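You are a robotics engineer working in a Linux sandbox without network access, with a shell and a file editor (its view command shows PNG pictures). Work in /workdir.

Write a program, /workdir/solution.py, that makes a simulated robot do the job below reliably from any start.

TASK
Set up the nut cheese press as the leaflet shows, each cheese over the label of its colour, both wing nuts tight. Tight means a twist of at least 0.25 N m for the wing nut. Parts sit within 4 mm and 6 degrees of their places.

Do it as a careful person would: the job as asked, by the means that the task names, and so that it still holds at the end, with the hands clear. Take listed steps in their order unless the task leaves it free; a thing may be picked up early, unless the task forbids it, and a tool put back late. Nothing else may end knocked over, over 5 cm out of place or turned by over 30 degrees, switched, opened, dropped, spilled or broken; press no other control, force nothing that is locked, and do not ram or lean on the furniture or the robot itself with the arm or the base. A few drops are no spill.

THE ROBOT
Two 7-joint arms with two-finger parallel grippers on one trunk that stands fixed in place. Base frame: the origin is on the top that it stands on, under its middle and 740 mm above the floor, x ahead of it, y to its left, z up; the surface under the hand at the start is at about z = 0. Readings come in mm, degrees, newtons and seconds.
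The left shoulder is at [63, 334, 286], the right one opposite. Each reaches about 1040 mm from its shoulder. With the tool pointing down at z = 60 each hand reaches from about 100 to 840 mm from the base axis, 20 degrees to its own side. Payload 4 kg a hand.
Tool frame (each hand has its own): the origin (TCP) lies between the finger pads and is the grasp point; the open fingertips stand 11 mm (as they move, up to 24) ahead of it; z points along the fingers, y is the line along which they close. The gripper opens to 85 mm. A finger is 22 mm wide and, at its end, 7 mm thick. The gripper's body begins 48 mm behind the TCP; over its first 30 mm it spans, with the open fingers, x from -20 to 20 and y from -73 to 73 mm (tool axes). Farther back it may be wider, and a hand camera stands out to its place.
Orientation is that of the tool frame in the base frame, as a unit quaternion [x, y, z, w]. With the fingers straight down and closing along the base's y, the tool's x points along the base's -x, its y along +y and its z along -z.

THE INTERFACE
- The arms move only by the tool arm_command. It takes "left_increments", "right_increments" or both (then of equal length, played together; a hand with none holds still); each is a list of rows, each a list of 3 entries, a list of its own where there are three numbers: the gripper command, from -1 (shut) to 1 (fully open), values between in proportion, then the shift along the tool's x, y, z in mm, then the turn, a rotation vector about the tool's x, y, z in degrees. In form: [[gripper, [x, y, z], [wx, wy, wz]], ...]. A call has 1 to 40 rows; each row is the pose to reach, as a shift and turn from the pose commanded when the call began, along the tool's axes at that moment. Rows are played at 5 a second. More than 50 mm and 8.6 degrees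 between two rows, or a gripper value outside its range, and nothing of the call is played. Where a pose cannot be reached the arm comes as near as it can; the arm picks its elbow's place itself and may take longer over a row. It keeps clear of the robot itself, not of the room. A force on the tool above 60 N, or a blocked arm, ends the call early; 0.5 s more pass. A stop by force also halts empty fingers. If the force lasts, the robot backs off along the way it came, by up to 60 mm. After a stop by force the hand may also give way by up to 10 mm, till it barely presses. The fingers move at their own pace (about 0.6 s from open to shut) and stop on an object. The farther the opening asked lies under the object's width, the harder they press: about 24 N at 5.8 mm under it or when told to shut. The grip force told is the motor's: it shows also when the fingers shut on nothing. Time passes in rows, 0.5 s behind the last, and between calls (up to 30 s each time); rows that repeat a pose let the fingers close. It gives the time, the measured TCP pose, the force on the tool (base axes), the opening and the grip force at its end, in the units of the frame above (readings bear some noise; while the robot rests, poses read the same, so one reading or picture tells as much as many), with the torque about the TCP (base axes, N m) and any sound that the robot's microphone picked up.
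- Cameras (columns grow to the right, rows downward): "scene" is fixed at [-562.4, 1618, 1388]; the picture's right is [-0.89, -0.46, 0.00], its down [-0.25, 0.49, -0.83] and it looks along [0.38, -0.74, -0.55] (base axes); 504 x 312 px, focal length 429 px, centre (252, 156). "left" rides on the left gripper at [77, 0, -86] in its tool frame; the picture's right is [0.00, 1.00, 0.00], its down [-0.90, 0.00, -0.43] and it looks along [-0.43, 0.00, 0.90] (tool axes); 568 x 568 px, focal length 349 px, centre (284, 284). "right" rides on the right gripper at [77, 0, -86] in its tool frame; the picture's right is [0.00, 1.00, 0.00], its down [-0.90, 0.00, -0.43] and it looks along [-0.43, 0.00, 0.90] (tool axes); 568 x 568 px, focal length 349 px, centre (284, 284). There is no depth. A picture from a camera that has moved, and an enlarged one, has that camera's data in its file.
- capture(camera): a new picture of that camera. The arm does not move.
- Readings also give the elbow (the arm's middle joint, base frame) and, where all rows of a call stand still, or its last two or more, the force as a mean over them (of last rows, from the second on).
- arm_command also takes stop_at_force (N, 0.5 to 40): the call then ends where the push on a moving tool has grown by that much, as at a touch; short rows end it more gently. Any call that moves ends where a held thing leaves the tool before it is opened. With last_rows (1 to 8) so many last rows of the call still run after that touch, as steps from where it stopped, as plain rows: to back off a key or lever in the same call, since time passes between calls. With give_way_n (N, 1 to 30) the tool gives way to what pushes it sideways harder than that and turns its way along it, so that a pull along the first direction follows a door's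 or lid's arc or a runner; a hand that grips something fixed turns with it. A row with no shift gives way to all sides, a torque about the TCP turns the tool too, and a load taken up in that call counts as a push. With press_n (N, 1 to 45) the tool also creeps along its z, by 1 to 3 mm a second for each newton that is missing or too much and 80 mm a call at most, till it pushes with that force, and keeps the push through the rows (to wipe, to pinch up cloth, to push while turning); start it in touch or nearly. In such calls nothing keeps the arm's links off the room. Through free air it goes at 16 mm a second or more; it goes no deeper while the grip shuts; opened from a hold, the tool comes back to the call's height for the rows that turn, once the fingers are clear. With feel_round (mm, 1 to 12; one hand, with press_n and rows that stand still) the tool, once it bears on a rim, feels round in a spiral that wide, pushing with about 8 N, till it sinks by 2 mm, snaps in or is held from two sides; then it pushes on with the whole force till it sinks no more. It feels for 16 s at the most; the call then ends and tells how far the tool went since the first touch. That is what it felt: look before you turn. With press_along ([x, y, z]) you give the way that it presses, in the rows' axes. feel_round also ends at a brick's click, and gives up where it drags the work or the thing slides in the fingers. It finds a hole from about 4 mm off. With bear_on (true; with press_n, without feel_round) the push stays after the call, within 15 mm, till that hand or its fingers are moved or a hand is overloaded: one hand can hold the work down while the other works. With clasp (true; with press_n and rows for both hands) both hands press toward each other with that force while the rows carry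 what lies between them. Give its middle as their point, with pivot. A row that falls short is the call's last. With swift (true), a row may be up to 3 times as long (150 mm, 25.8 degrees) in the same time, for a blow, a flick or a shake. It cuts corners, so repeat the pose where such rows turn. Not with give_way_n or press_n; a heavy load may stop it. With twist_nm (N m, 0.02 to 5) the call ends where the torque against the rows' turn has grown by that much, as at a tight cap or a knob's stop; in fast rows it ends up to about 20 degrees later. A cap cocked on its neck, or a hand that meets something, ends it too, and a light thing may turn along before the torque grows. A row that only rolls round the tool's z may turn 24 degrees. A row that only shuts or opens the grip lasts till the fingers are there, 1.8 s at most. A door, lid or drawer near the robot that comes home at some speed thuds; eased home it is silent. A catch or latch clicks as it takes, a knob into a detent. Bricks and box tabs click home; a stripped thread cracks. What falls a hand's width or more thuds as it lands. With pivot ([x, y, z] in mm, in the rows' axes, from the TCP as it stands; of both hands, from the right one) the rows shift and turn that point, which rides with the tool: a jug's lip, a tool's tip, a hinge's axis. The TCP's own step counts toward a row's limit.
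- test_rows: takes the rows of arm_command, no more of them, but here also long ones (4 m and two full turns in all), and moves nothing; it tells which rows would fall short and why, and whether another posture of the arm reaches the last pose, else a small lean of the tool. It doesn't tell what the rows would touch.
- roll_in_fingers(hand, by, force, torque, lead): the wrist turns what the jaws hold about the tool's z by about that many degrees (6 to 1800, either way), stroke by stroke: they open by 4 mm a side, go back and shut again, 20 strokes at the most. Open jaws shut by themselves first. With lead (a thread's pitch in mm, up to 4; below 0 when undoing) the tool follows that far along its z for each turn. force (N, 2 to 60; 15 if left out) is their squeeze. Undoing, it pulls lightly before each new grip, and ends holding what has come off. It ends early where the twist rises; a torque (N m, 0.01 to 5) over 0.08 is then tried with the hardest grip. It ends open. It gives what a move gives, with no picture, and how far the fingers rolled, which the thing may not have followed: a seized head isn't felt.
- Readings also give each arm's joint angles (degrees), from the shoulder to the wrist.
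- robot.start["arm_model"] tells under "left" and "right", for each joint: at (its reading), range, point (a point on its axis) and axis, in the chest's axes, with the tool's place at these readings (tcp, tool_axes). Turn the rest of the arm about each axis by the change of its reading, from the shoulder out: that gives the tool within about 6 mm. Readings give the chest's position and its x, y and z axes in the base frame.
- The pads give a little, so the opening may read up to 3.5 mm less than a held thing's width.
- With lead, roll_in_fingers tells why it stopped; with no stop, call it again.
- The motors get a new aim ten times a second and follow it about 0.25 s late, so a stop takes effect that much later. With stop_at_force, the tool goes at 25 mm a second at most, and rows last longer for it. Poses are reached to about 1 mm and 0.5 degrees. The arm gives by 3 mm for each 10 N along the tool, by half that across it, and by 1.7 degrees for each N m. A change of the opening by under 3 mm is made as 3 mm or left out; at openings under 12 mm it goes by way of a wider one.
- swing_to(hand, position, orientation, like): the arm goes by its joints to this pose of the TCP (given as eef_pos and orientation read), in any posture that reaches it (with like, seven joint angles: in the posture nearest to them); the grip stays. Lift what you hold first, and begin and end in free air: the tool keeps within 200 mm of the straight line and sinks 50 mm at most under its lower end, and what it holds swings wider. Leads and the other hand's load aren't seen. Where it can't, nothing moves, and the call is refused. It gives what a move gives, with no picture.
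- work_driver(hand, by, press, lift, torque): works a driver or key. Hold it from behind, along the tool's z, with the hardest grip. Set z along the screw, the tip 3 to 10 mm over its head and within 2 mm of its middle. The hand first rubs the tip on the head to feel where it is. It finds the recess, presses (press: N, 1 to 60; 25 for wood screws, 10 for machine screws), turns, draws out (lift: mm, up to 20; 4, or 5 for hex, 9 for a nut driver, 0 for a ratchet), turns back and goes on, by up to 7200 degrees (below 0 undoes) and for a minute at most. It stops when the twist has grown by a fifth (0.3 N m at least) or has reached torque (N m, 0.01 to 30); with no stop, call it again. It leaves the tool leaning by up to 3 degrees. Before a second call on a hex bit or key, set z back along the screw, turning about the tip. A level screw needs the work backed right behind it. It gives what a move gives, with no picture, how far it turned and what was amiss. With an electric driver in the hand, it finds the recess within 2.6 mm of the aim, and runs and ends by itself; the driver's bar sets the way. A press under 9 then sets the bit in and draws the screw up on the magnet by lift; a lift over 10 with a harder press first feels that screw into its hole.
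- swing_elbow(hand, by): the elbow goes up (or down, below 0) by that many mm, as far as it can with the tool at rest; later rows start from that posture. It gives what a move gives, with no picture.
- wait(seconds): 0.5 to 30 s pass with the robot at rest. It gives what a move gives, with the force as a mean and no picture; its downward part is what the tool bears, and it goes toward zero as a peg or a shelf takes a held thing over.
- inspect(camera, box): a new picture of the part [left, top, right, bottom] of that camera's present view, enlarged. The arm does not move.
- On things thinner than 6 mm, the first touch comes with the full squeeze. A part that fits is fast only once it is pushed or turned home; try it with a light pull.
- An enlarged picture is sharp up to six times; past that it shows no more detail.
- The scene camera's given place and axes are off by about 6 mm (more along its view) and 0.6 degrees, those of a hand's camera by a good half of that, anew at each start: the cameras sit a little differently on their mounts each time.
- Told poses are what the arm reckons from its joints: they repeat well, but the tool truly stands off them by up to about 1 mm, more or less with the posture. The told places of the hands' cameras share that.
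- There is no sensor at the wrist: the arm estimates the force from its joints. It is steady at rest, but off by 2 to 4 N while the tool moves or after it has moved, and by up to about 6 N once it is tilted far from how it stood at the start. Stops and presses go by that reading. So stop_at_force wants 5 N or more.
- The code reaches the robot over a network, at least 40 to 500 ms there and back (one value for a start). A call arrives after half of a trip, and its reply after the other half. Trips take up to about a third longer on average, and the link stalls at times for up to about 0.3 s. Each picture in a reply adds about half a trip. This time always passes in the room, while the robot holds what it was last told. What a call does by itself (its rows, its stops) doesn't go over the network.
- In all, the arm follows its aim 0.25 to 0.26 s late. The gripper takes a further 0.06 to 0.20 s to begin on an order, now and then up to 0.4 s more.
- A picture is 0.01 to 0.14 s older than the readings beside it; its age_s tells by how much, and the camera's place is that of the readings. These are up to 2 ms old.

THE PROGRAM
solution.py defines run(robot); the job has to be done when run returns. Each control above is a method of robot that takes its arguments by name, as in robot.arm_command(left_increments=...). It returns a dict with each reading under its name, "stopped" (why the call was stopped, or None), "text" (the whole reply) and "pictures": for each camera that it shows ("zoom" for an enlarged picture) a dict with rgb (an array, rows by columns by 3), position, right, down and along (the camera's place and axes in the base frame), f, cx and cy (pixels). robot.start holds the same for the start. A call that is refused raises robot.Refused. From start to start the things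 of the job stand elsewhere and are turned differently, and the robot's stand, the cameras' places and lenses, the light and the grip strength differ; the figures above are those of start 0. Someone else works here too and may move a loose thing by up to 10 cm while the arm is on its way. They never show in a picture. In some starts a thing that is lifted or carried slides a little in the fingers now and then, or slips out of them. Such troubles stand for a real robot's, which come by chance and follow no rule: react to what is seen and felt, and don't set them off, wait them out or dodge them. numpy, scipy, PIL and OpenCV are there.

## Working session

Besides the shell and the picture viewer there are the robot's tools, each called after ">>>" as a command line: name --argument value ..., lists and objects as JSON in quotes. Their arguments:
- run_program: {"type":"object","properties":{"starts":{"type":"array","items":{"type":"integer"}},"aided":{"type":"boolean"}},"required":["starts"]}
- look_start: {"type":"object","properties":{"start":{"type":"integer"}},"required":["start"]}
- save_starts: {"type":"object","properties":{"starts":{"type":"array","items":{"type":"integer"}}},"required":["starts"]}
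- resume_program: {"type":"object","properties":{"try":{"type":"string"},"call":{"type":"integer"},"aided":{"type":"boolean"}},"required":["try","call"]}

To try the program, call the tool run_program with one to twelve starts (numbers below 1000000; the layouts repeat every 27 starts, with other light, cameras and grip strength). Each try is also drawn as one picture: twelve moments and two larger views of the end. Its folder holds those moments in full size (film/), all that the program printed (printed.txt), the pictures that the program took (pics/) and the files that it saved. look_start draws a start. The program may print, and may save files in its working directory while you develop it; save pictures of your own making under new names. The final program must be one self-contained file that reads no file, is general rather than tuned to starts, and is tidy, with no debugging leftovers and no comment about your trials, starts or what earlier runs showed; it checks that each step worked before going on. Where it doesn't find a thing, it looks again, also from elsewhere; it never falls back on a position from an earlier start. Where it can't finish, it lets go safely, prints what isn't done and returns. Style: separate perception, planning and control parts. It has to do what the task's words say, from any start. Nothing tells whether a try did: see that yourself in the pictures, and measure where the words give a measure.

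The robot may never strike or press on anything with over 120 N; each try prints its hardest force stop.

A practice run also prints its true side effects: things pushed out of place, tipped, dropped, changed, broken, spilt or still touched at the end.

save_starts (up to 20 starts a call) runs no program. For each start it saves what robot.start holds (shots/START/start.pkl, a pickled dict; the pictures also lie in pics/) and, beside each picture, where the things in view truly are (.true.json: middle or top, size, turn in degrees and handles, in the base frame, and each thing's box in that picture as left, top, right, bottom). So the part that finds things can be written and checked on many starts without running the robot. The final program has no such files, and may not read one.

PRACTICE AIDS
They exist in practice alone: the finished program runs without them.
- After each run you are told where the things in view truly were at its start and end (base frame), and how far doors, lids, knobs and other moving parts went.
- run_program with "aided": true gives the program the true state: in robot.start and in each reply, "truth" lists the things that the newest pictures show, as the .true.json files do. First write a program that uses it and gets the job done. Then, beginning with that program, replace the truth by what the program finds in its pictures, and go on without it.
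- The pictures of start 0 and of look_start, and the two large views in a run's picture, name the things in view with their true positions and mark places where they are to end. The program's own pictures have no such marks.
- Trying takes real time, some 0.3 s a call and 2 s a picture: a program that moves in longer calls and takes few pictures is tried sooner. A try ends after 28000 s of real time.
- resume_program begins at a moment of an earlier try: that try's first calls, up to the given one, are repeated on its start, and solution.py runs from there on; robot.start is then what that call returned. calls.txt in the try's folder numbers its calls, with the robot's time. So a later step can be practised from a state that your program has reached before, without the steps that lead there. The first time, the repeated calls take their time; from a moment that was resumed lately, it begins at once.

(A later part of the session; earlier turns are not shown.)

```bash
cd /workdir; cat dev/src/1_geometry.py dev/src/2_shapes.py; cat dev/harness.py; cat dev/tools.py
```

```text
"""Set up the nut cheese press.

The parts go on in the leaflet's order: drip pan, drain plates, moulds, cheeses (each over its label),
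plungers, bar, springs and wing nuts.  The program has five sections:

  shapes      the geometry of the parts and of the hand
  perception  finds the parts by fitting their edges to the hand cameras' pictures
  planning    chooses grasps and paths on a height map of what has been found
  control     moves the arms, with guarded approaches
  job         the steps of the leaflet, each checked before the next begins

Lengths are in mm, angles in degrees, poses are 4 x 4 matrices in the base frame.
"""
import collections
import contextlib
import functools
import itertools

import cv2
import numpy as np
from scipy.linalg import block_diag
from scipy.optimize import linear_sum_assignment
from scipy.spatial import cKDTree
from scipy.spatial.transform import Rotation

UP = np.array([0.0, 0.0, 1.0])


def rigid(position=(0, 0, 0), turn=(0, 0, 0)):
    """The pose with this position and rotation vector."""
    pose = np.eye(4)
    pose[:3, :3] = cv2.Rodrigues(np.radians(np.asarray(turn, float)))[0]
    pose[:3, 3] = position
    return pose


def inverse(pose):
    return np.linalg.inv(pose)


def apply(pose, points):
    return np.asarray(points, float) @ pose[:3, :3].T + pose[:3, 3]


def turn_of(pose):
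    return Rotation.from_matrix(pose[:3, :3]).as_rotvec(degrees=True)


def shifted(pose, by):
    return rigid(by) @ pose


def nudged(pose, by, turn, about=(0, 0, 0)):
    """The pose shifted, and turned in the base frame about one of its own points."""
    pivot = apply(pose, about)
    return rigid(pivot + by, turn) @ rigid(-pivot) @ pose


def bearing(vector):
    return np.degrees(np.arctan2(vector[1], vector[0]))


def levelled(pose):
    """The pose set upright, with the same place and bearing."""
    return rigid(pose[:3, 3], bearing(pose[:3, 0]) * UP)


def wrapped(angle, period=360):
    return (angle + period / 2) % period - period / 2


def lean_of(pose):
    """The angle between the pose's z axis and the vertical."""
    return np.degrees(np.arccos(np.clip(pose[2, 2], -1, 1)))


def righting(pose):
    """The shortest turn that sets the pose upright."""
    return unit(np.cross(pose[:3, 2], UP)) * lean_of(pose)


def unit(vectors):
    return vectors / (np.linalg.norm(vectors, axis=-1, keepdims=True) + 1e-12)


def grid(*axes):
    return np.stack(np.meshgrid(*axes, indexing='ij'), -1).reshape(-1, len(axes))


def spread(reach, step):
    """Evenly spaced values from -reach to reach, zero among them."""
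    count = int(np.ceil(reach / step - 1e-9))
    return np.linspace(-reach, reach, 2 * count + 1)


# ======================================================================================== shapes

class Solid:
    """A profile of (radius, height) corners swept round a rectangular core; with no core it is round.

    `edges` picks the corners that show as edges in a picture, `walls` the upright sides that show
    as outlines of a round solid.
    """
    CELL = 0.25

    def __init__(self, profile, edges=(), walls=(), core=(0, 0), at=(0, 0, 0), turn=(0, 0, 0)):
        self.profile = np.array(profile, float)
        self.edges, self.walls, self.core = edges, walls, np.array(core, float)
        self.pose = rigid(at, turn)
        self.to_local = inverse(self.pose)
        self.low = self.profile.min(0) - 1
        cells = np.round((self.profile - self.low) / self.CELL).astype(np.int32)
        section = np.zeros(cells.max(0)[::-1] + 5, np.uint8)
        cv2.fillPoly(section, [cells], 1)
        section[:, :5] = section[:, 4:5] * (self.profile[:, 0].min() == 0)
        self.section = cv2.erode(section, np.ones((3, 3), np.uint8)) > 0

    def contains(self, points):
        local = apply(self.to_local, points)
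        beyond = np.maximum(np.abs(local[:, :2]) - self.core, 0)
        rows, columns = self.section.shape
        column = np.clip((np.hypot(*beyond.T) - self.low[0]) / self.CELL + 0.5, 0, columns - 1)
        row = np.clip((local[:, 2] - self.low[1]) / self.CELL + 0.5, 0, rows - 1)
        return self.section[row.astype(int), column.astype(int)]

    def loop(self, radius, height, step):
        """Points and tangents of the closed line through one corner of the profile."""
        points, tangents = [], []
        arcs = int(np.ceil(radius * np.pi / 2 / step))
        for quarter, signs in enumerate([(1, 1), (-1, 1), (-1, -1), (1, -1)]):
            corner = self.core * signs
            for angle in (quarter + (np.arange(arcs) + 0.5) / max(arcs, 1)) * np.pi / 2:
                points.append(corner + radius * np.array([np.cos(angle), np.sin(angle)]))
                tangents.append((-np.sin(angle), np.cos(angle)))
            out = np.array([(0, 1), (-1, 0), (0, -1), (1, 0)][quarter])
            along, length = np.array([-out[1], out[0]]), 2 * self.core[quarter % 2]
            count = int(np.ceil(length / step))
            for k in range(count):
                points.append(corner + radius * out + along * length * (k + 0.5) / count)
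                tangents.append(along)
        if not points:
            return np.zeros((0, 3)), np.zeros((0, 3))
        points = np.column_stack([points, np.full(len(points), height)])
        return apply(self.pose, points), np.array(tangents) @ self.pose[:3, :2].T

    def creases(self):
        for radius, height in self.profile[list(self.edges)]:
            yield self.loop(radius, height, np.clip(0.14 * (radius + self.core.max()), 1.2, 5))

    def outlines(self, eye):
        """Points and tangents of the lines where the round walls turn away from the eye."""
        x, y, _ = apply(self.to_local, eye)
        for wall in self.walls:
            (radius, bottom), (_, top) = self.profile[wall:wall + 2]
            if np.hypot(x, y) < 1.5 * radius:
                continue
            count = int(np.clip(abs(top - bottom) / 2.5, 2, 20))
            heights = bottom + (top - bottom) * (np.arange(count) + 0.5) / count
            for side in (-1, 1):
                angle = np.arctan2(y, x) + side * np.arccos(radius / np.hypot(x, y))
                line = grid([radius * np.cos(angle)], [radius * np.sin(angle)], heights)
                yield apply(self.pose, line), np.tile(self.pose[:3, 2], (count, 1))

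    def skin(self, step):
        """Points all over the surface."""
        points = []
        for a, b in zip(self.profile, np.roll(self.profile, -1, 0)):
            for corner in np.linspace(a, b, int(np.linalg.norm(b - a) / step) + 2)[:-1]:
                points.append(self.loop(*corner, step)[0])
        if self.profile[:, 0].min() == 0:
            heights = self.profile[self.profile[:, 0] == 0, 1]
            points.append(apply(self.pose, grid(*(spread(half, step) for half in self.core), heights)))
        return np.vstack(points)


class Slice(Solid):
    """A thin slice along the axis of a round solid, such as a pair of wings."""

    def __init__(self, profile, thickness):
        super().__init__(profile)
        self.half = thickness / 2

    def contains(self, points):
        return super().contains(points) & (np.abs(points[:, 1]) < self.half - self.CELL)

    def creases(self, step=1.6):
        for a, b, (x, y) in ((a, b, signs) for a, b in zip(self.profile, self.profile[1:])
                             for signs in grid((-1, 1), (-self.half, self.half))):
            ends = np.array([(x * a[0], y, a[1]), (x * b[0], y, b[1])])
            points = np.linspace(*ends, 2 * int(np.ceil(np.linalg.norm(b - a) / step)) + 1)[1::2]
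            yield points, np.tile(unit(ends[1] - ends[0]), (len(points), 1))

    def skin(self, step):
        return np.vstack([points for points, _ in self.creases(min(step, 1.6))])


def block(x, y, z, edges=(), rounding=0.5, turn=(0, 0, 0)):
    """A box over three (from, to) ranges, turned about its middle."""
    middle, half = np.mean([x, y, z], 1), np.abs(np.diff([x, y, z])[:, 0]) / 2
    profile = [(0, -half[2]), (rounding, -half[2]), (rounding, half[2]), (0, half[2])]
    return Solid(profile, edges, core=half[:2] - rounding, at=middle, turn=turn)


def line(radius, height, core=(0, 0), at=(0, 0, 0)):
    """An edge with no substance of its own, such as the rim of a hole."""
    return Solid([(radius, height)], edges=[0], core=core, at=at)


class Shape:
    """Solids in one frame, with its origin in the middle of the underside.

    `paint` are points that show its colour, `symmetry` is the turn after which it looks the same (0 if it is
    round), and `falls` are the rolls in which it can lie when it has tipped over.
    """

    def __init__(self, solids, colour=None, paint=None, symmetry=0, falls=()):
        self.solids, self.colour, self.paint, self.symmetry = solids, colour, paint, symmetry
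        self.skin = np.vstack([solid.skin(4.0) for solid in solids])
        self.low, self.high = self.skin.min(0) - 0.5, self.skin.max(0) + 0.5
        self.height = self.skin[:, 2].max()
        self.middle = np.array([0, 0, self.height / 2])
        self.radius = np.hypot(*self.skin[:, :2].T).max()
        self.creases = [crease for solid in solids for crease in solid.creases()]
        rolled = [rigid(turn=(roll, 0, 0)) @ rigid(-self.middle) for roll in (0, *falls)]
        self.rests = [shifted(pose, -apply(pose, self.skin)[:, 2].min() * UP) for pose in rolled]

    def fine_skin(self):
        return np.vstack([solid.skin(1.4) for solid in self.solids])

    def contains(self, points):
        inside = np.all((points > self.low) & (points < self.high), axis=1)
        near = points[inside]
        inside[inside] = np.any([solid.contains(near) for solid in self.solids], axis=0)
        return inside

    def edges(self, eye):
        lines = self.creases + [outline for solid in self.solids for outline in solid.outlines(eye)]
        return np.vstack([points for points, _ in lines]), np.vstack([tangents for _, tangents in lines])


def ring(radius, height, count=12):
    angles = np.arange(count) * 2 * np.pi / count
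    return np.column_stack([radius * np.cos(angles), radius * np.sin(angles), np.full(count, height)])


SLOTS = (-65.5, 0.0, 65.5)      # along the pan: its three rings, and the slab's three labels
RODS = (-116.0, 116.0)          # along the slab
ROD_TOP, BAR_SEAT = 155.5, 101.3
TRAY_FLOOR = 4.0

TRAY = Shape(
    [Solid([(0, 0), (12, 0), (12, 13), (5, 13), (5, TRAY_FLOOR), (0, TRAY_FLOOR)], edges=[2], core=(137, 127.5))],
    'grey', grid(spread(120, 40), spread(120, 40), [TRAY_FLOOR]), symmetry=180)
RAILS = Shape([block((84, 136), (y - 4, y + 4), (TRAY_FLOOR, 16)) for y in (-60, 60)])    # on the bar's tray
SLAB = Shape(
    [Solid([(0, 0), (10, 0), (10, 23.2), (4, 23.2), (4, 19), (0, 19)], edges=[1, 2], core=(120, 42)),
     line(0.5, 22, core=(104.5, 39.5)), line(0.5, 19.1, core=(102.5, 37.5))]
    + [Solid([(0, 19), (7, 19), (7, 26.5), (4, 26.5), (4, 154), (3, ROD_TOP), (0, ROD_TOP)],
             edges=[2, 5], walls=[3], at=(x, 0, 0)) for x in RODS],
    'grey', grid(spread(90, 30), spread(30, 30), [19]), symmetry=180)
ROD = Shape(
    [Solid([(0, 120), (4, 120), (4, 154), (3, ROD_TOP), (0, ROD_TOP)], edges=[2, 3], walls=[1])],
    'grey', ring(1.5, ROD_TOP))
PAN = Shape(
    [Solid([(0, 0), (6, 0), (7.7, 17.1), (5.4, 17.1), (4, 4), (0, 4)], edges=[2, 3], core=(95, 30))]
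    + [Solid([(27.3, 4), (30.3, 4), (30.3, 7.6), (27.3, 7.6)], edges=[2, 3], at=(x, 0, 0)) for x in SLOTS],
    'grey', grid(spread(80, 20), spread(20, 20), [4]), symmetry=180)
PLATE = Shape(
    [Solid([(0, 0), (27, 0), (27, 8), (22.3, 8), (22.3, 12), (20.7, 14), (0, 14)], edges=[1, 2, 3, 4, 5])],
    'blue', np.vstack([ring(19, 14), ring(25, 8), ring(21, 0)]), falls=[180])
MOULD = Shape(
    [Solid([(23, 0), (27, 0), (27, 47.5), (23, 47.5)], edges=[1, 2, 3], walls=[1])],
    'grey', ring(25, 47.5), falls=[90])
CHEESE = Shape(
    [Solid([(0, 0), (19.6, 0), (22.1, 2.8), (22.1, 21.3), (19.6, 24), (0, 24)], edges=[2, 3, 4], walls=[2])],
    'cheese', np.vstack([ring(8, 24), ring(16, 24), ring(12, 0)]), falls=[90])
PLUNGER = Shape(
    [Solid([(0, 0), (21.5, 0), (22.5, 1.2), (22.5, 12.2), (11, 13), (11, 38.2), (10.2, 39.6), (0, 39.6)],
           edges=[2, 3, 4, 6], walls=[2, 4])],
    'wood', np.vstack([ring(6, 40), ring(18, 13), ring(12, 0)]), falls=[90, 113])
BAR = Shape(
    [Solid([(0, 0), (3, 0), (3, 15.4), (0, 15.4)], edges=[1, 2], core=(126, 13))]
    + [line(4.7, 15.7, at=(x, 0, 0)) for x in RODS],
    'wood', grid(spread(105, 15), spread(10, 10), [16]), symmetry=180)
SPRING = Shape(
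    [Solid([(4.9, 1), (8, 1), (8, 28.4), (4.9, 28.4)], edges=[1, 2, 3], walls=[1])],
    'red', ring(6.5, 28.4), falls=[90])
NUT = Shape(
    [Solid([(4.4, 0), (8.8, 0), (8.8, 11.3), (4.4, 11.3)], edges=[1, 2, 3], walls=[1]),
     Slice([(8, 2.6), (14.5, 3.8), (20.5, 16.1), (18.2, 20.8), (12.8, 20.3), (8, 12)], 3.6)],
    'grey', ring(6.6, 11.3), symmetry=180, falls=[90, 127])


def fingertip(opening):
    """How far the fingertips stand ahead of the TCP: they swing forward as they close."""
    return np.sqrt(57.15 ** 2 - (opening / 2 - 5) ** 2) - 32.1


@functools.lru_cache(maxsize=None)
def hand_shape(opening):
    """The gripper with its wrist and camera, in the tool frame."""
    half, tip = opening / 2, fingertip(opening)
    solids = [block((-20, 20), (-42, 42), (-90, -55), rounding=5),
              Solid([(0, -260), (46, -260), (46, -140), (38, -135), (38, -78), (0, -78)]),
              block((30, 62), (-13, 13), (-135, -105)), block((62, 100), (-14, 14), (-120, -80)),
              block((-58, -32), (-20, 20), (-125, -85)), block((40, 85), (-45, 45), (-175, -140))]
    for side in (-1, 1):
        def limb(width, inner, outer, back, front):
            return block((-width / 2, width / 2), (side * inner, side * outer), (back, front))

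        def link(width, thickness, a, b):
            (y, z), (dy, dz) = np.add(a, b) / 2, np.subtract(b, a)
            length = np.hypot(dy, dz) / 2 + thickness / 3
            return block((-width / 2, width / 2), (side * y - thickness / 2, side * y + thickness / 2),
                         (z - length, z + length), turn=(-side * bearing((dz, dy)), 0, 0))

        solids += [limb(22, half, half + 7.5, tip - 38, tip), limb(15, half + 6, half + 13, tip - 40, tip - 7),
                   limb(27, half + 3, half + 30, tip - 56, tip - 39),
                   link(39, 13, (13, -77), (half + 8, tip - 45)),
                   link(27, 13, (half + 25, tip - 51), (55 + half / 6, 2 * tip - 109))]
    return Shape(solids)




# ---------------------------------------------------------------- development harness
import pickle, time, traceback
np.set_printoptions(precision=2, suppress=True, linewidth=250)
_LOG = []; _CALLS = []; _T0 = time.time()
def _fmt(a):
    if isinstance(a, float): return '%.2f' % a
    if isinstance(a, (tuple, list)): return '(' + ' '.join(map(_fmt, a)) + ')'
    return str(a).replace('\n', '')
def log(*a):
    _LOG.append('#%d ' % len(_CALLS) + ' '.join(map(_fmt, a)))
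    if ECHO: print(_LOG[-1])
ECHO = False
def log_move(arm, reply, n, guards):
    s = arm.side; p = np.array(reply[s + '_eef_pos'])
    pose = rigid(p, Rotation.from_quat(reply[s + '_orientation']).as_rotvec(degrees=True))
    log('   %s t=%.1f n=%d' % (s[0], reply['time_s'], n), stance_of(pose, s).round(1), 'e', p - arm.aim[:3, 3], turn_of(pose @ inverse(arm.aim)).round(1),
        'w', reply[s + '_grip_width'], reply[s + '_gripper_force'], 'F', np.array(reply[s + '_force']), 'Tz', reply[s + '_ft_torque'][2],
        'sw %.0f q7 %.0f' % (swivel_of(np.array(reply[s + '_elbow']), pose, s), reply[s + '_joint angles'][6]), ' '.join(guards),
        *[l for l in reply['text'].split('\n') if l and not l.startswith(('time', 'left', 'right', 'chest', 'truth'))])
_TRUTH = []; _CAP = 1800
def truth_gap(thing):
    key = {'cheese': 'nut cheese', 'drip pan': 'pan'}.get(thing.name, thing.name)
    items = [t for t in _TRUTH if key in t['name']]
    if not items: return ''
    t = min(items, key=lambda t: np.linalg.norm(thing.middle - t['centre']))
    return '| err %s tilt %s' % ((thing.middle - t['centre']).round(1), t['tilt'])
_STATES = {}; _JOB = []
_job_init = Job.__init__
def _init(self, robot):
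    _job_init(self, robot); _JOB[:] = [self]
Job.__init__ = _init
def _snapshot():
    job = _JOB[0]; sc = job.scene; names = {id(v): k for k, v in globals().items() if isinstance(v, Shape)}
    pack = lambda t: (t.name, names[id(t.shape)], t.pose.copy(), t.fit, t.tint)
    return dict(things=[pack(t) for t in sc.things], fixtures=[pack(t) for t in sc.fixtures], press=[sc.things.index(t) for t in sc.press], labels=job.labels,
                arms={a.side: dict(mount=a.mount, aim=a.aim, pose=a.pose, opening=a.opening, width=a.width, hold=a.hold, grip=a.grip and tuple(a.grip), load=sc.things.index(a.load) if a.load else None) for a in (job.left, job.right)})
class _Recorder:
    def __init__(self, robot): self.robot, self.start, self.Refused = robot, robot.start, robot.Refused
    def __getattr__(self, name):
        def call(**kw):
            try: r = getattr(self.robot, name)(**kw)
            except self.Refused as e:
                _CALLS.append((name, kw, {'refused': str(e)})); raise
            if name == 'capture': _TRUTH[:] = r.get('truth') or []; _STATES[len(_CALLS) + 1] = _snapshot()
            keep = dict(r); keep['pictures'] = {k: {**v, 'rgb': cv2.imencode('.png', np.ascontiguousarray(v['rgb']))[1]} for k, v in (r.get('pictures') or {}).items()}
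            _CALLS.append((name, kw, keep))
            if (r.get('time_s') or 0) > _CAP: raise RuntimeError('time cap')
            return r
        return call
_run = run
def run(robot):
    try: _run(_Recorder(robot))
    except Exception:
        log(traceback.format_exc()); print(traceback.format_exc()[-600:])
    log('real %.0f s' % (time.time() - _T0))
    open('log.txt', 'w').write('\n'.join(_LOG) + '\n')
    pickle.dump(({k: v for k, v in robot.start.items() if k != 'pictures'}, _CALLS), open('calls.pkl', 'wb'))
    pickle.dump(_STATES, open('states.pkl', 'wb'))
import glob, pickle, sys, numpy as np, cv2, os
from scipy.spatial.transform import Rotation as Rot
sys.path.insert(0,'/workdir/dev')
import build
from press import *
import press
from mont import mont
np.set_printoptions(precision=2,suppress=True,linewidth=200)
def toolpose(rep,side):
    T=np.eye(4); T[:3,:3]=Rot.from_quat(rep[side+'_orientation']).as_matrix(); T[:3,3]=rep[side+'_eef_pos']; return T
def side_of(pic,rep): return min(('left','right'),key=lambda s:np.linalg.norm(np.array(rep[s+'_eef_pos'])-pic['position']))
def load(path,mounts=None):
    out={}
    for n,pic,rep in pickle.load(open(path,'rb')):
        s=side_of(pic,rep); v=View(pic,toolpose(rep,s),rep[s+'_grip_width'],mounts[s] if mounts else np.eye(4)); v.side=s; v.rep=rep; out[n]=v
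    return out
def draw(view,things,others=(),scale=2,crop=None,hand=False,size=None):
    im=view.rgb.astype(np.uint8); o=np.zeros(2)
    if crop is not None:
        u=view.project(np.asarray(crop[0],float)); h=int(crop[1]/view.pixel_size(crop[0])*view.focal/view.focal); o=np.round(u-h); 
        im=cv2.getRectSubPix(im,(2*h,2*h),tuple((o+h-.5).tolist())); scale=(size or 600)/(2*h)
    im=cv2.resize(im,None,fx=scale,fy=scale,interpolation=cv2.INTER_CUBIC)
    for t in things:
        P,_=visible_edges(t,view,[x for x in list(things)+list(others) if x is not t])
        for u in (view.project(apply(t.pose,P))-o)*scale-.5: cv2.circle(im,tuple(np.round(u*16).astype(int).tolist()),16,(0,255,0) if t.shape.colour!='cheese' else (255,0,255),-1,cv2.LINE_AA,4)
    if hand:
        for s in view.hand.shape.solids:
            L=apply(view.to_camera,apply(view.hand.pose,s.skin(4))); L=L[L[:,2]>20]
            if len(L)>2: cv2.polylines(im,[cv2.convexHull(((view.to_pixels(L)-o)*scale).astype(np.int32))],True,(255,255,0),1)
    return im
M15={'left':rigid([-0.51,-1.15,0.4],[0.04,-0.32,0.1]),'right':rigid([-0.52,-0.31,5.18],[-0.06,0.23,-0.11])}
KIND={'slab':SLAB,'pan':PAN,'plate':PLATE,'mould':MOULD,'nut cheese':CHEESE,'plunger':PLUNGER,'bar':BAR,'spring':SPRING}
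def true_things(truth):
    out=[]
    for t in truth:
        sh=[v for k,v in KIND.items() if k in t['name']]
        if not sh: continue
        z=t['foot_top_z'][0]
        th=Thing(t['name'],sh[0],rigid((*t['centre'][:2],z),(0,0,t['yaw']))); th.true=t; out.append(th)
    return out
MF=(1.5,1.5,4,.3,.3,.3)
import re
class Run:
    """A recorded try: views by call number."""
    def __init__(s,name):
        s.dir='/workdir/runs/'+name; s.start,s.calls=pickle.load(open(s.dir+'/calls.pkl','rb')); s.log=open(s.dir+'/log.txt').read().split('\n')
        s.mounts={}
        for side,l in zip(('left','right'),[l for l in s.log if ' mount ' in l]):
            a=re.findall(r'\[([^\]]*)\]',l); s.mounts[side]=rigid(*[np.array(x.split(),float) for x in a[:2]])
    def state(s,n):
        for k in range(n-1,-1,-1):
            if 'left_eef_pos' in s.calls[k][2]: return s.calls[k][2]
        return s.start
    def view(s,n):
        name,kw,r=s.calls[n-1]; side=kw['camera']; p=dict(r['pictures'][side]); p['rgb']=cv2.imdecode(p['rgb'],1); st=s.state(n)
        v=View(p,toolpose(st,side),st[side+'_grip_width'],s.mounts.get(side,np.eye(4))); v.side=side; v.truth=r.get('truth'); return v
    def looks(s): return [k+1 for k,c in enumerate(s.calls) if c[0]=='capture']
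def _scene(s,n):
    if not hasattr(s,'states'): s.states=pickle.load(open(s.dir+'/states.pkl','rb'))
    st=s.states[n]; sc=Scene()
    def un(p):
        t=Thing(p[0],getattr(press,p[1]),p[2].copy()); t.fit,t.tint=p[3:]; return t
    sc.things=[un(p) for p in st['things']]; sc.fixtures=[un(p) for p in st['fixtures']]; sc.press=[sc.things[k] for k in st['press']]
    sc.arms=st['arms']; sc.labels=st['labels']
    sc.load=next((sc.things[a['load']] for a in st['arms'].values() if a['load'] is not None),None)
    return sc
Run.scene=_scene
```

```bash
cd /workdir; cat dev/src/3_perception.py; grep -v "peak\| find \|fallen" runs/025_start25/log.txt | grep -n "MISHAP\|DRILL\|=====" | head -60
```

```text
# ==================================================================================== perception

class Thing:
    """A shape at a pose.  `fit` tells how well pictures bore it out and `tint` in what colour they showed it;
    `credit` is the fit, counted the less the less there was to see."""

    def __init__(self, name, shape, pose):
        self.name, self.shape, self.pose = name, shape, pose
        self.fit, self.credit, self.tint = 0.0, 0.0, np.zeros(2)

    @property
    def middle(self):
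        return apply(self.pose, self.shape.middle)

    def contains(self, points):
        return self.shape.contains(apply(inverse(self.pose), points))


def sample(image, pixels, interpolation=cv2.INTER_LINEAR):
    """The image's values at a two-dimensional array of pixel places; zero outside."""
    return cv2.remap(image, (pixels - 0.5).astype(np.float32), None, interpolation)


class View:
    """A picture from a hand camera.  `mount` is the camera's true pose in the frame of its told pose."""

    def __init__(self, picture, tool, opening, mount):
        self.rgb = picture['rgb'].astype(np.float32)
        self.focal, self.centre = picture['f'], np.array([picture['cx'], picture['cy']])
        self.told = np.eye(4)
        axes = np.column_stack([picture['right'], picture['down'], picture['along']])
        self.told[:3, :3], self.told[:3, 3] = Rotation.from_matrix(axes).as_matrix(), picture['position']
        self.hand = Thing('hand', hand_shape(round(opening)), tool)
        self.set_mount(mount)
        smooth = cv2.GaussianBlur(self.rgb, (0, 0), 0.7)
        self.slopes = [cv2.Sobel(smooth, -1, dx, 1 - dx, scale=1 / 8) for dx in (1, 0)]
        self.grain = (1.2 + 0.012 * cv2.GaussianBlur(self.rgb.mean(2), (0, 0), 3)) ** 2

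    def set_mount(self, mount):
        self.mount, self.camera = mount, self.told @ mount
        self.to_camera, self.eye = inverse(self.camera), self.camera[:3, 3]

    def to_pixels(self, local):
        return self.centre + self.focal * local[..., :2] / np.maximum(local[..., 2:], 1)

    def project(self, points):
        return self.to_pixels(apply(self.to_camera, points))

    def normals(self, points, tangents):
        along = unit(self.project(points + 0.1 * tangents) - self.project(points))
        return np.column_stack([-along[:, 1], along[:, 0]])

    def in_frame(self, points, border=4):
        pixels = self.project(points)
        return np.all((pixels > border) & (pixels < np.array(self.rgb.shape[1::-1]) - border), axis=-1)

    def pixel_size(self, point):
        return np.linalg.norm(point - self.eye) / self.focal

    def clear(self):
        """A mask of the pixels that the hand does not cover."""
        mask = np.ones(self.rgb.shape[:2], np.float32)
        for solid in self.hand.shape.solids:
            local = apply(self.to_camera @ self.hand.pose, solid.skin(6.0))
            local = local[local[:, 2] > 20]
            if len(local) > 2:
                cv2.fillConvexPoly(mask, cv2.convexHull(self.to_pixels(local).astype(np.int32)), 0)
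        return cv2.erode(mask, np.ones((9, 9), np.uint8))

    def tints(self):
        """For each pixel log(red / green) and log(green / blue), with the picture's colour cast taken out."""
        smooth = cv2.GaussianBlur(self.rgb, (0, 0), 1.0)
        tints = -np.diff(np.log(smooth + 6), axis=2)
        plain = (self.clear > 0) & (smooth.min(2) > 30) & (smooth.max(2) < 245) & (np.abs(tints).max(2) < 0.3)
        cast = np.median(tints[plain], axis=0) if plain.any() else 0
        return (tints - cast) * (smooth.min(2, keepdims=True) < 225)

    def nearest_edges(self, pixels, normals, window):
        """Along each normal: the distance to the likeliest edge, and how clear that edge is (0 to 1)."""
        steps = spread(np.ceil(2 * window + 1), 0.5)
        places = pixels[:, None] + steps[:, None] * normals[:, None]
        gx, gy = (sample(slope, places, cv2.INTER_CUBIC) for slope in self.slopes)
        nx, ny = normals.T[..., None, None]
        across, along = ((gx * nx + gy * ny) ** 2).mean(2), ((gx * ny - gy * nx) ** 2).mean(2)
        clarity = np.maximum(across - 2 * along, 0) / (across + along + sample(self.grain, places) + 1e-3)
        strength = np.sqrt(across)
        peak = (strength >= np.roll(strength, 1, 1)) & (strength > np.roll(strength, -1, 1))
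        peak[:, [0, -1]] = False
        best = np.argmax(peak * clarity * np.sqrt(strength) * np.exp(-0.5 * (steps / window) ** 2), axis=1)
        rows, best = np.arange(len(pixels)), np.clip(best, 1, len(steps) - 2)
        before, top, after = (strength[rows, best + k] for k in (-1, 0, 1))
        fraction = np.clip(0.5 * (after - before) / np.maximum(2 * top - before - after, 1e-6), -0.5, 0.5)
        return steps[best] + 0.5 * fraction, (peak * clarity)[rows, best]


RAY_STEPS = np.concatenate([[0.9, 1.6, 2.5, 3.6], np.arange(5, 60, 2.0), np.arange(60, 260, 3.5)])


def unhidden(points, eye, things):
    """Which of the points none of the things hides from the eye."""
    free = np.ones(len(points), bool)
    distance = np.linalg.norm(eye - points, axis=1)
    steps = np.minimum(RAY_STEPS, distance[:, None] - 45)
    rays = points[:, None] + steps[..., None] * unit(eye - points)[:, None]
    low, high = rays.min((0, 1), initial=np.inf), rays.max((0, 1), initial=-np.inf)
    for thing in things:
        corners = apply(thing.pose, grid(*zip(thing.shape.low, thing.shape.high)))
        if np.all(corners.max(0) > low) and np.all(corners.min(0) < high):
            free[free] = ~thing.contains(rays[free].reshape(-1, 3)).reshape(-1, len(RAY_STEPS)).any(1)
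    return free


def visible_edges(thing, view, others):
    """The points and tangents of the thing's edges that the view should show, in the thing's frame."""
    points, tangents = thing.shape.edges(apply(inverse(thing.pose), view.eye))
    world = apply(thing.pose, points)
    seen = view.in_frame(world)
    seen[seen] = unhidden(world[seen], view.eye, [thing, view.hand, *others])
    return points[seen], tangents[seen]


def edge_gaps(thing, view, points, tangents, window):
    """For each edge point: its gap to the picture's edge, that edge's clarity, and how the gap answers
    to a shift and turn of the thing and to a shift and turn of the camera."""
    world = apply(thing.pose, points)
    pixels, normals = view.project(world), view.normals(world, tangents @ thing.pose[:3, :3].T)
    gap, clarity = view.nearest_edges(pixels, normals, window)
    shift = np.column_stack([((view.project(world + 0.1 * axis) - pixels) * normals).sum(1) / 0.1
                             for axis in np.eye(3)])
    axes = view.camera[:3, :3]
    of_thing = np.hstack([shift, np.radians(np.cross(world - thing.middle, shift))])
    of_camera = -np.hstack([shift @ axes, np.radians(np.cross(world - view.eye, shift)) @ axes])
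    return gap, clarity, of_thing, of_camera


TINTS = {'grey': [(0, 0)], 'blue': [(-0.36, -0.35)], 'wood': [(0.24, 0.35)], 'red': [(0.8, 0.05)],
         'cheese': [(-0.13, 0.47), (0.01, 0.13), (0.45, 0.6)]}


def likeness(tints, colour):
    """How near the tints lie to the named colour, from 0 to 1."""
    return np.max([np.exp(-0.5 * ((tints - tint) ** 2).sum(-1) / (0.13 + 0.15 * np.hypot(*tint)) ** 2)
                   for tint in TINTS[colour]], axis=0)


def tints_at(points, views, things):
    """The tints that the views show at those of the points that the things leave in sight."""
    tints = [np.zeros((0, 2))]
    for view in views:
        seen = points[view.in_frame(points) & unhidden(points, view.eye, [view.hand, *things])]
        if len(seen):
            tints.append(sample(view.tints, view.project(seen)[None])[0])
    return np.vstack(tints)


def evenly(directions, sharpness=2):
    """Weights with which each direction counts the same, however many edge points share it."""
    return 1 / ((directions @ directions.T) ** sharpness).sum(1)


def leeway(shift=0.0, turn=0.0, axes=np.eye(3)):
    """How far a pose may be off: shifts along three axes and turns about them, as a matrix."""
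    return block_diag(axes * shift, axes * turn)


def refine(things, views, others, freedom, windows, mount_freedom=leeway()):
    """Move the things, within their freedom, till their edges lie on those in the pictures; set their fits.

    Edges are sought within each of the `windows` (pixels) in turn.  With `mount_freedom` the camera's
    seat on the hand is corrected too.
    """
    scale = block_diag(*[freedom] * len(things), mount_freedom)
    poses, mounts = [thing.pose for thing in things], [view.mount for view in views]
    sights = [(k, view, *visible_edges(thing, view, [other for other in (*things, *others) if other is not thing]))
              for k, thing in enumerate(things) for view in views]
    sights = [sight for sight in sights if len(sight[2]) > 8]
    for thing in things:
        thing.fit = thing.credit = 0.0
    if not sights:
        return
    owner = np.concatenate([np.full(len(points), k) for k, _, points, _ in sights])
    share = np.concatenate([np.full(len(points), min(1, 60 / len(points))) for _, _, points, _ in sights])
    state = np.zeros(len(scale))
    for window in windows:
        found = [edge_gaps(things[k], view, points, tangents, window) for k, view, points, tangents in sights]
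        gap, clarity, of_thing, of_camera = map(np.concatenate, zip(*found))
        slope = np.hstack([of_thing * (owner == k)[:, None] for k in range(len(things))] + [of_camera]) @ scale
        step = np.zeros(len(scale))
        for _ in range(4):
            weight = share * clarity / (1 + ((gap - slope @ step) / (0.6 * window)) ** 2)
            normal = slope.T @ (slope * weight[:, None]) + np.eye(len(scale))
            step = np.linalg.solve(normal, slope.T @ (weight * gap) - state)
        state += step
        *moves, seat = (scale @ state).reshape(-1, 2, 3)
        for thing, pose, move in zip(things, poses, moves):
            thing.pose = nudged(pose, *move, thing.shape.middle)
        for view, mount in zip(views, mounts):
            view.set_mount(mount @ rigid(*seat))
    agreement = clarity * np.exp(-0.5 * ((gap - slope @ step) / 1.2) ** 2)
    for k in np.unique(owner):
        thing, own = things[k], owner == k
        tints = tints_at(apply(thing.pose, thing.shape.paint), views, [*things, *others])
        colour = min(1, 0.3 + 1.4 * likeness(tints, thing.shape.colour).mean()) if len(tints) else 1
        thing.tint = np.median(tints, axis=0) if len(tints) else thing.tint
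        thing.fit = colour * agreement[own].mean()
        thing.credit = thing.fit
        if thing.shape is NUT:      # seen from above its wings match any straight rim
            thing.credit = colour * np.average(agreement[own], weights=evenly(unit(of_thing[own, :3]), 8))
        thing.credit *= min(1, 0.4 + 0.6 * own.sum() / len(thing.shape.edges(1000 * UP)[0]))


GOOD_FIT = 0.42


def fitted(thing, views, others, freedom, guesses=None):
    """A copy of the thing, refined from its pose and, unless that fits well, from other guesses.

    A guess is a shift and a turn; left out, they are the steps to the bounds of the freedom.
    """
    if guesses is None:
        guesses = [sign * step for step in freedom.T if step.any() for sign in (1, -1)]
    window = max(3, 2 / min(view.pixel_size(thing.middle) for view in views))
    best = None
    for step in [np.zeros(6), *guesses]:
        trial = Thing(thing.name, thing.shape, nudged(thing.pose, *np.reshape(step, (2, 3)), thing.shape.middle))
        refine([trial], views, others, freedom, np.geomspace(window, 1.5, 4))
        refine([trial], views, others, freedom / 3, (1.2, 1))
        if best is None or trial.fit > best.fit + 0.02:
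            best = trial
        if best.fit > 0.7 and thing.shape is not BAR:
            break
    return best


def as_held(part, view, others):
    """The part as the picture shows it between the fingers.

    It may have slid down or swung; failing that it may have rolled or, if it is the pan, slid along its length.
    """
    def guess(along, roll, swing, slide):
        turn = axes @ (roll, swing, 0)
        middle = apply(rigid(pad, turn), part.middle - pad + along * part.pose[:3, 0] - slide * UP)
        return (*middle - part.middle, *turn)

    axes, pad = view.hand.pose[:3, :3], apply(view.hand.pose, 19 * UP)
    sideways, twist = {BAR: (0.5, 0.5), NUT: (0.15, 3)}.get(part.shape, (0.15, 0))
    swings, slides = (0, 7, -7, 14, -14), (0, 3.5, 7, 10.5, 14)
    rare = grid(spread(45, 5), [0], [0], slides[:3]) if part.shape is PAN else grid([0], swings[1:], swings, slides)
    for loose, ways in enumerate((grid([0], [0], swings, slides), rare)):
        freedom = leeway((0.8, sideways + loose, 1.5), (2 * loose, 1, twist), axes)
        seen = fitted(part, [view], others, freedom, list(itertools.starmap(guess, ways)))
        if seen.fit > (0.57 if part.shape is PAN else GOOD_FIT):
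            break
    if part.shape is BAR:       # the pads keep it square, whatever slight twist the picture shows
        twist = wrapped(bearing(seen.pose[:3, 0] @ axes), 180)
        seen.pose = nudged(seen.pose, 0, -twist * axes[:, 2], apply(inverse(seen.pose), view.eye))
    return seen


16:#18 ===== drip pan
34:#31 ===== drain plate
52:#43 ===== drain plate
69:#54 ===== drain plate
86:#65 ===== mould
103:#76 ===== mould
120:#87 ===== mould
137:#98 ===== cheese
155:#110 ===== cheese
172:#121 ===== cheese
189:#132 ===== plunger
206:#143 ===== plunger
223:#154 ===== plunger
240:#165 ===== bar
252:#175 DRILL bar 9 [424.08 -96.35  62.57]
253:#175 MISHAP DRILL drop of the bar
293:#205 ===== spring
301:#211 DRILL spring 7 [ 333.29 -146.49  195.9 ]
302:#211 MISHAP DRILL drop of the spring
349:#236 MISHAP stopped in row 3 (right hand): the held thing left the tool; the commanded pose is now the measured one
403:#265 MISHAP stopped in row 3 (right hand): the held thing left the tool; the commanded pose is now the measured one
442:#300 ===== spring
450:#306 DRILL spring 13 [375.09  58.37 160.3 ]
451:#306 MISHAP DRILL drop of the spring
461:#311 MISHAP the fingers have no room at the spring
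470:#315 MISHAP the fingers have no room at the spring
480:#320 MISHAP the fingers have no room at the spring
490:#325 MISHAP the fingers have no room at the spring
500:#330 MISHAP the fingers have no room at the spring
510:#335 MISHAP the fingers have no room at the spring
520:#340 MISHAP the fingers have no room at the spring
530:#345 MISHAP the fingers have no room at the spring
540:#350 MISHAP the fingers have no room at the spring
```

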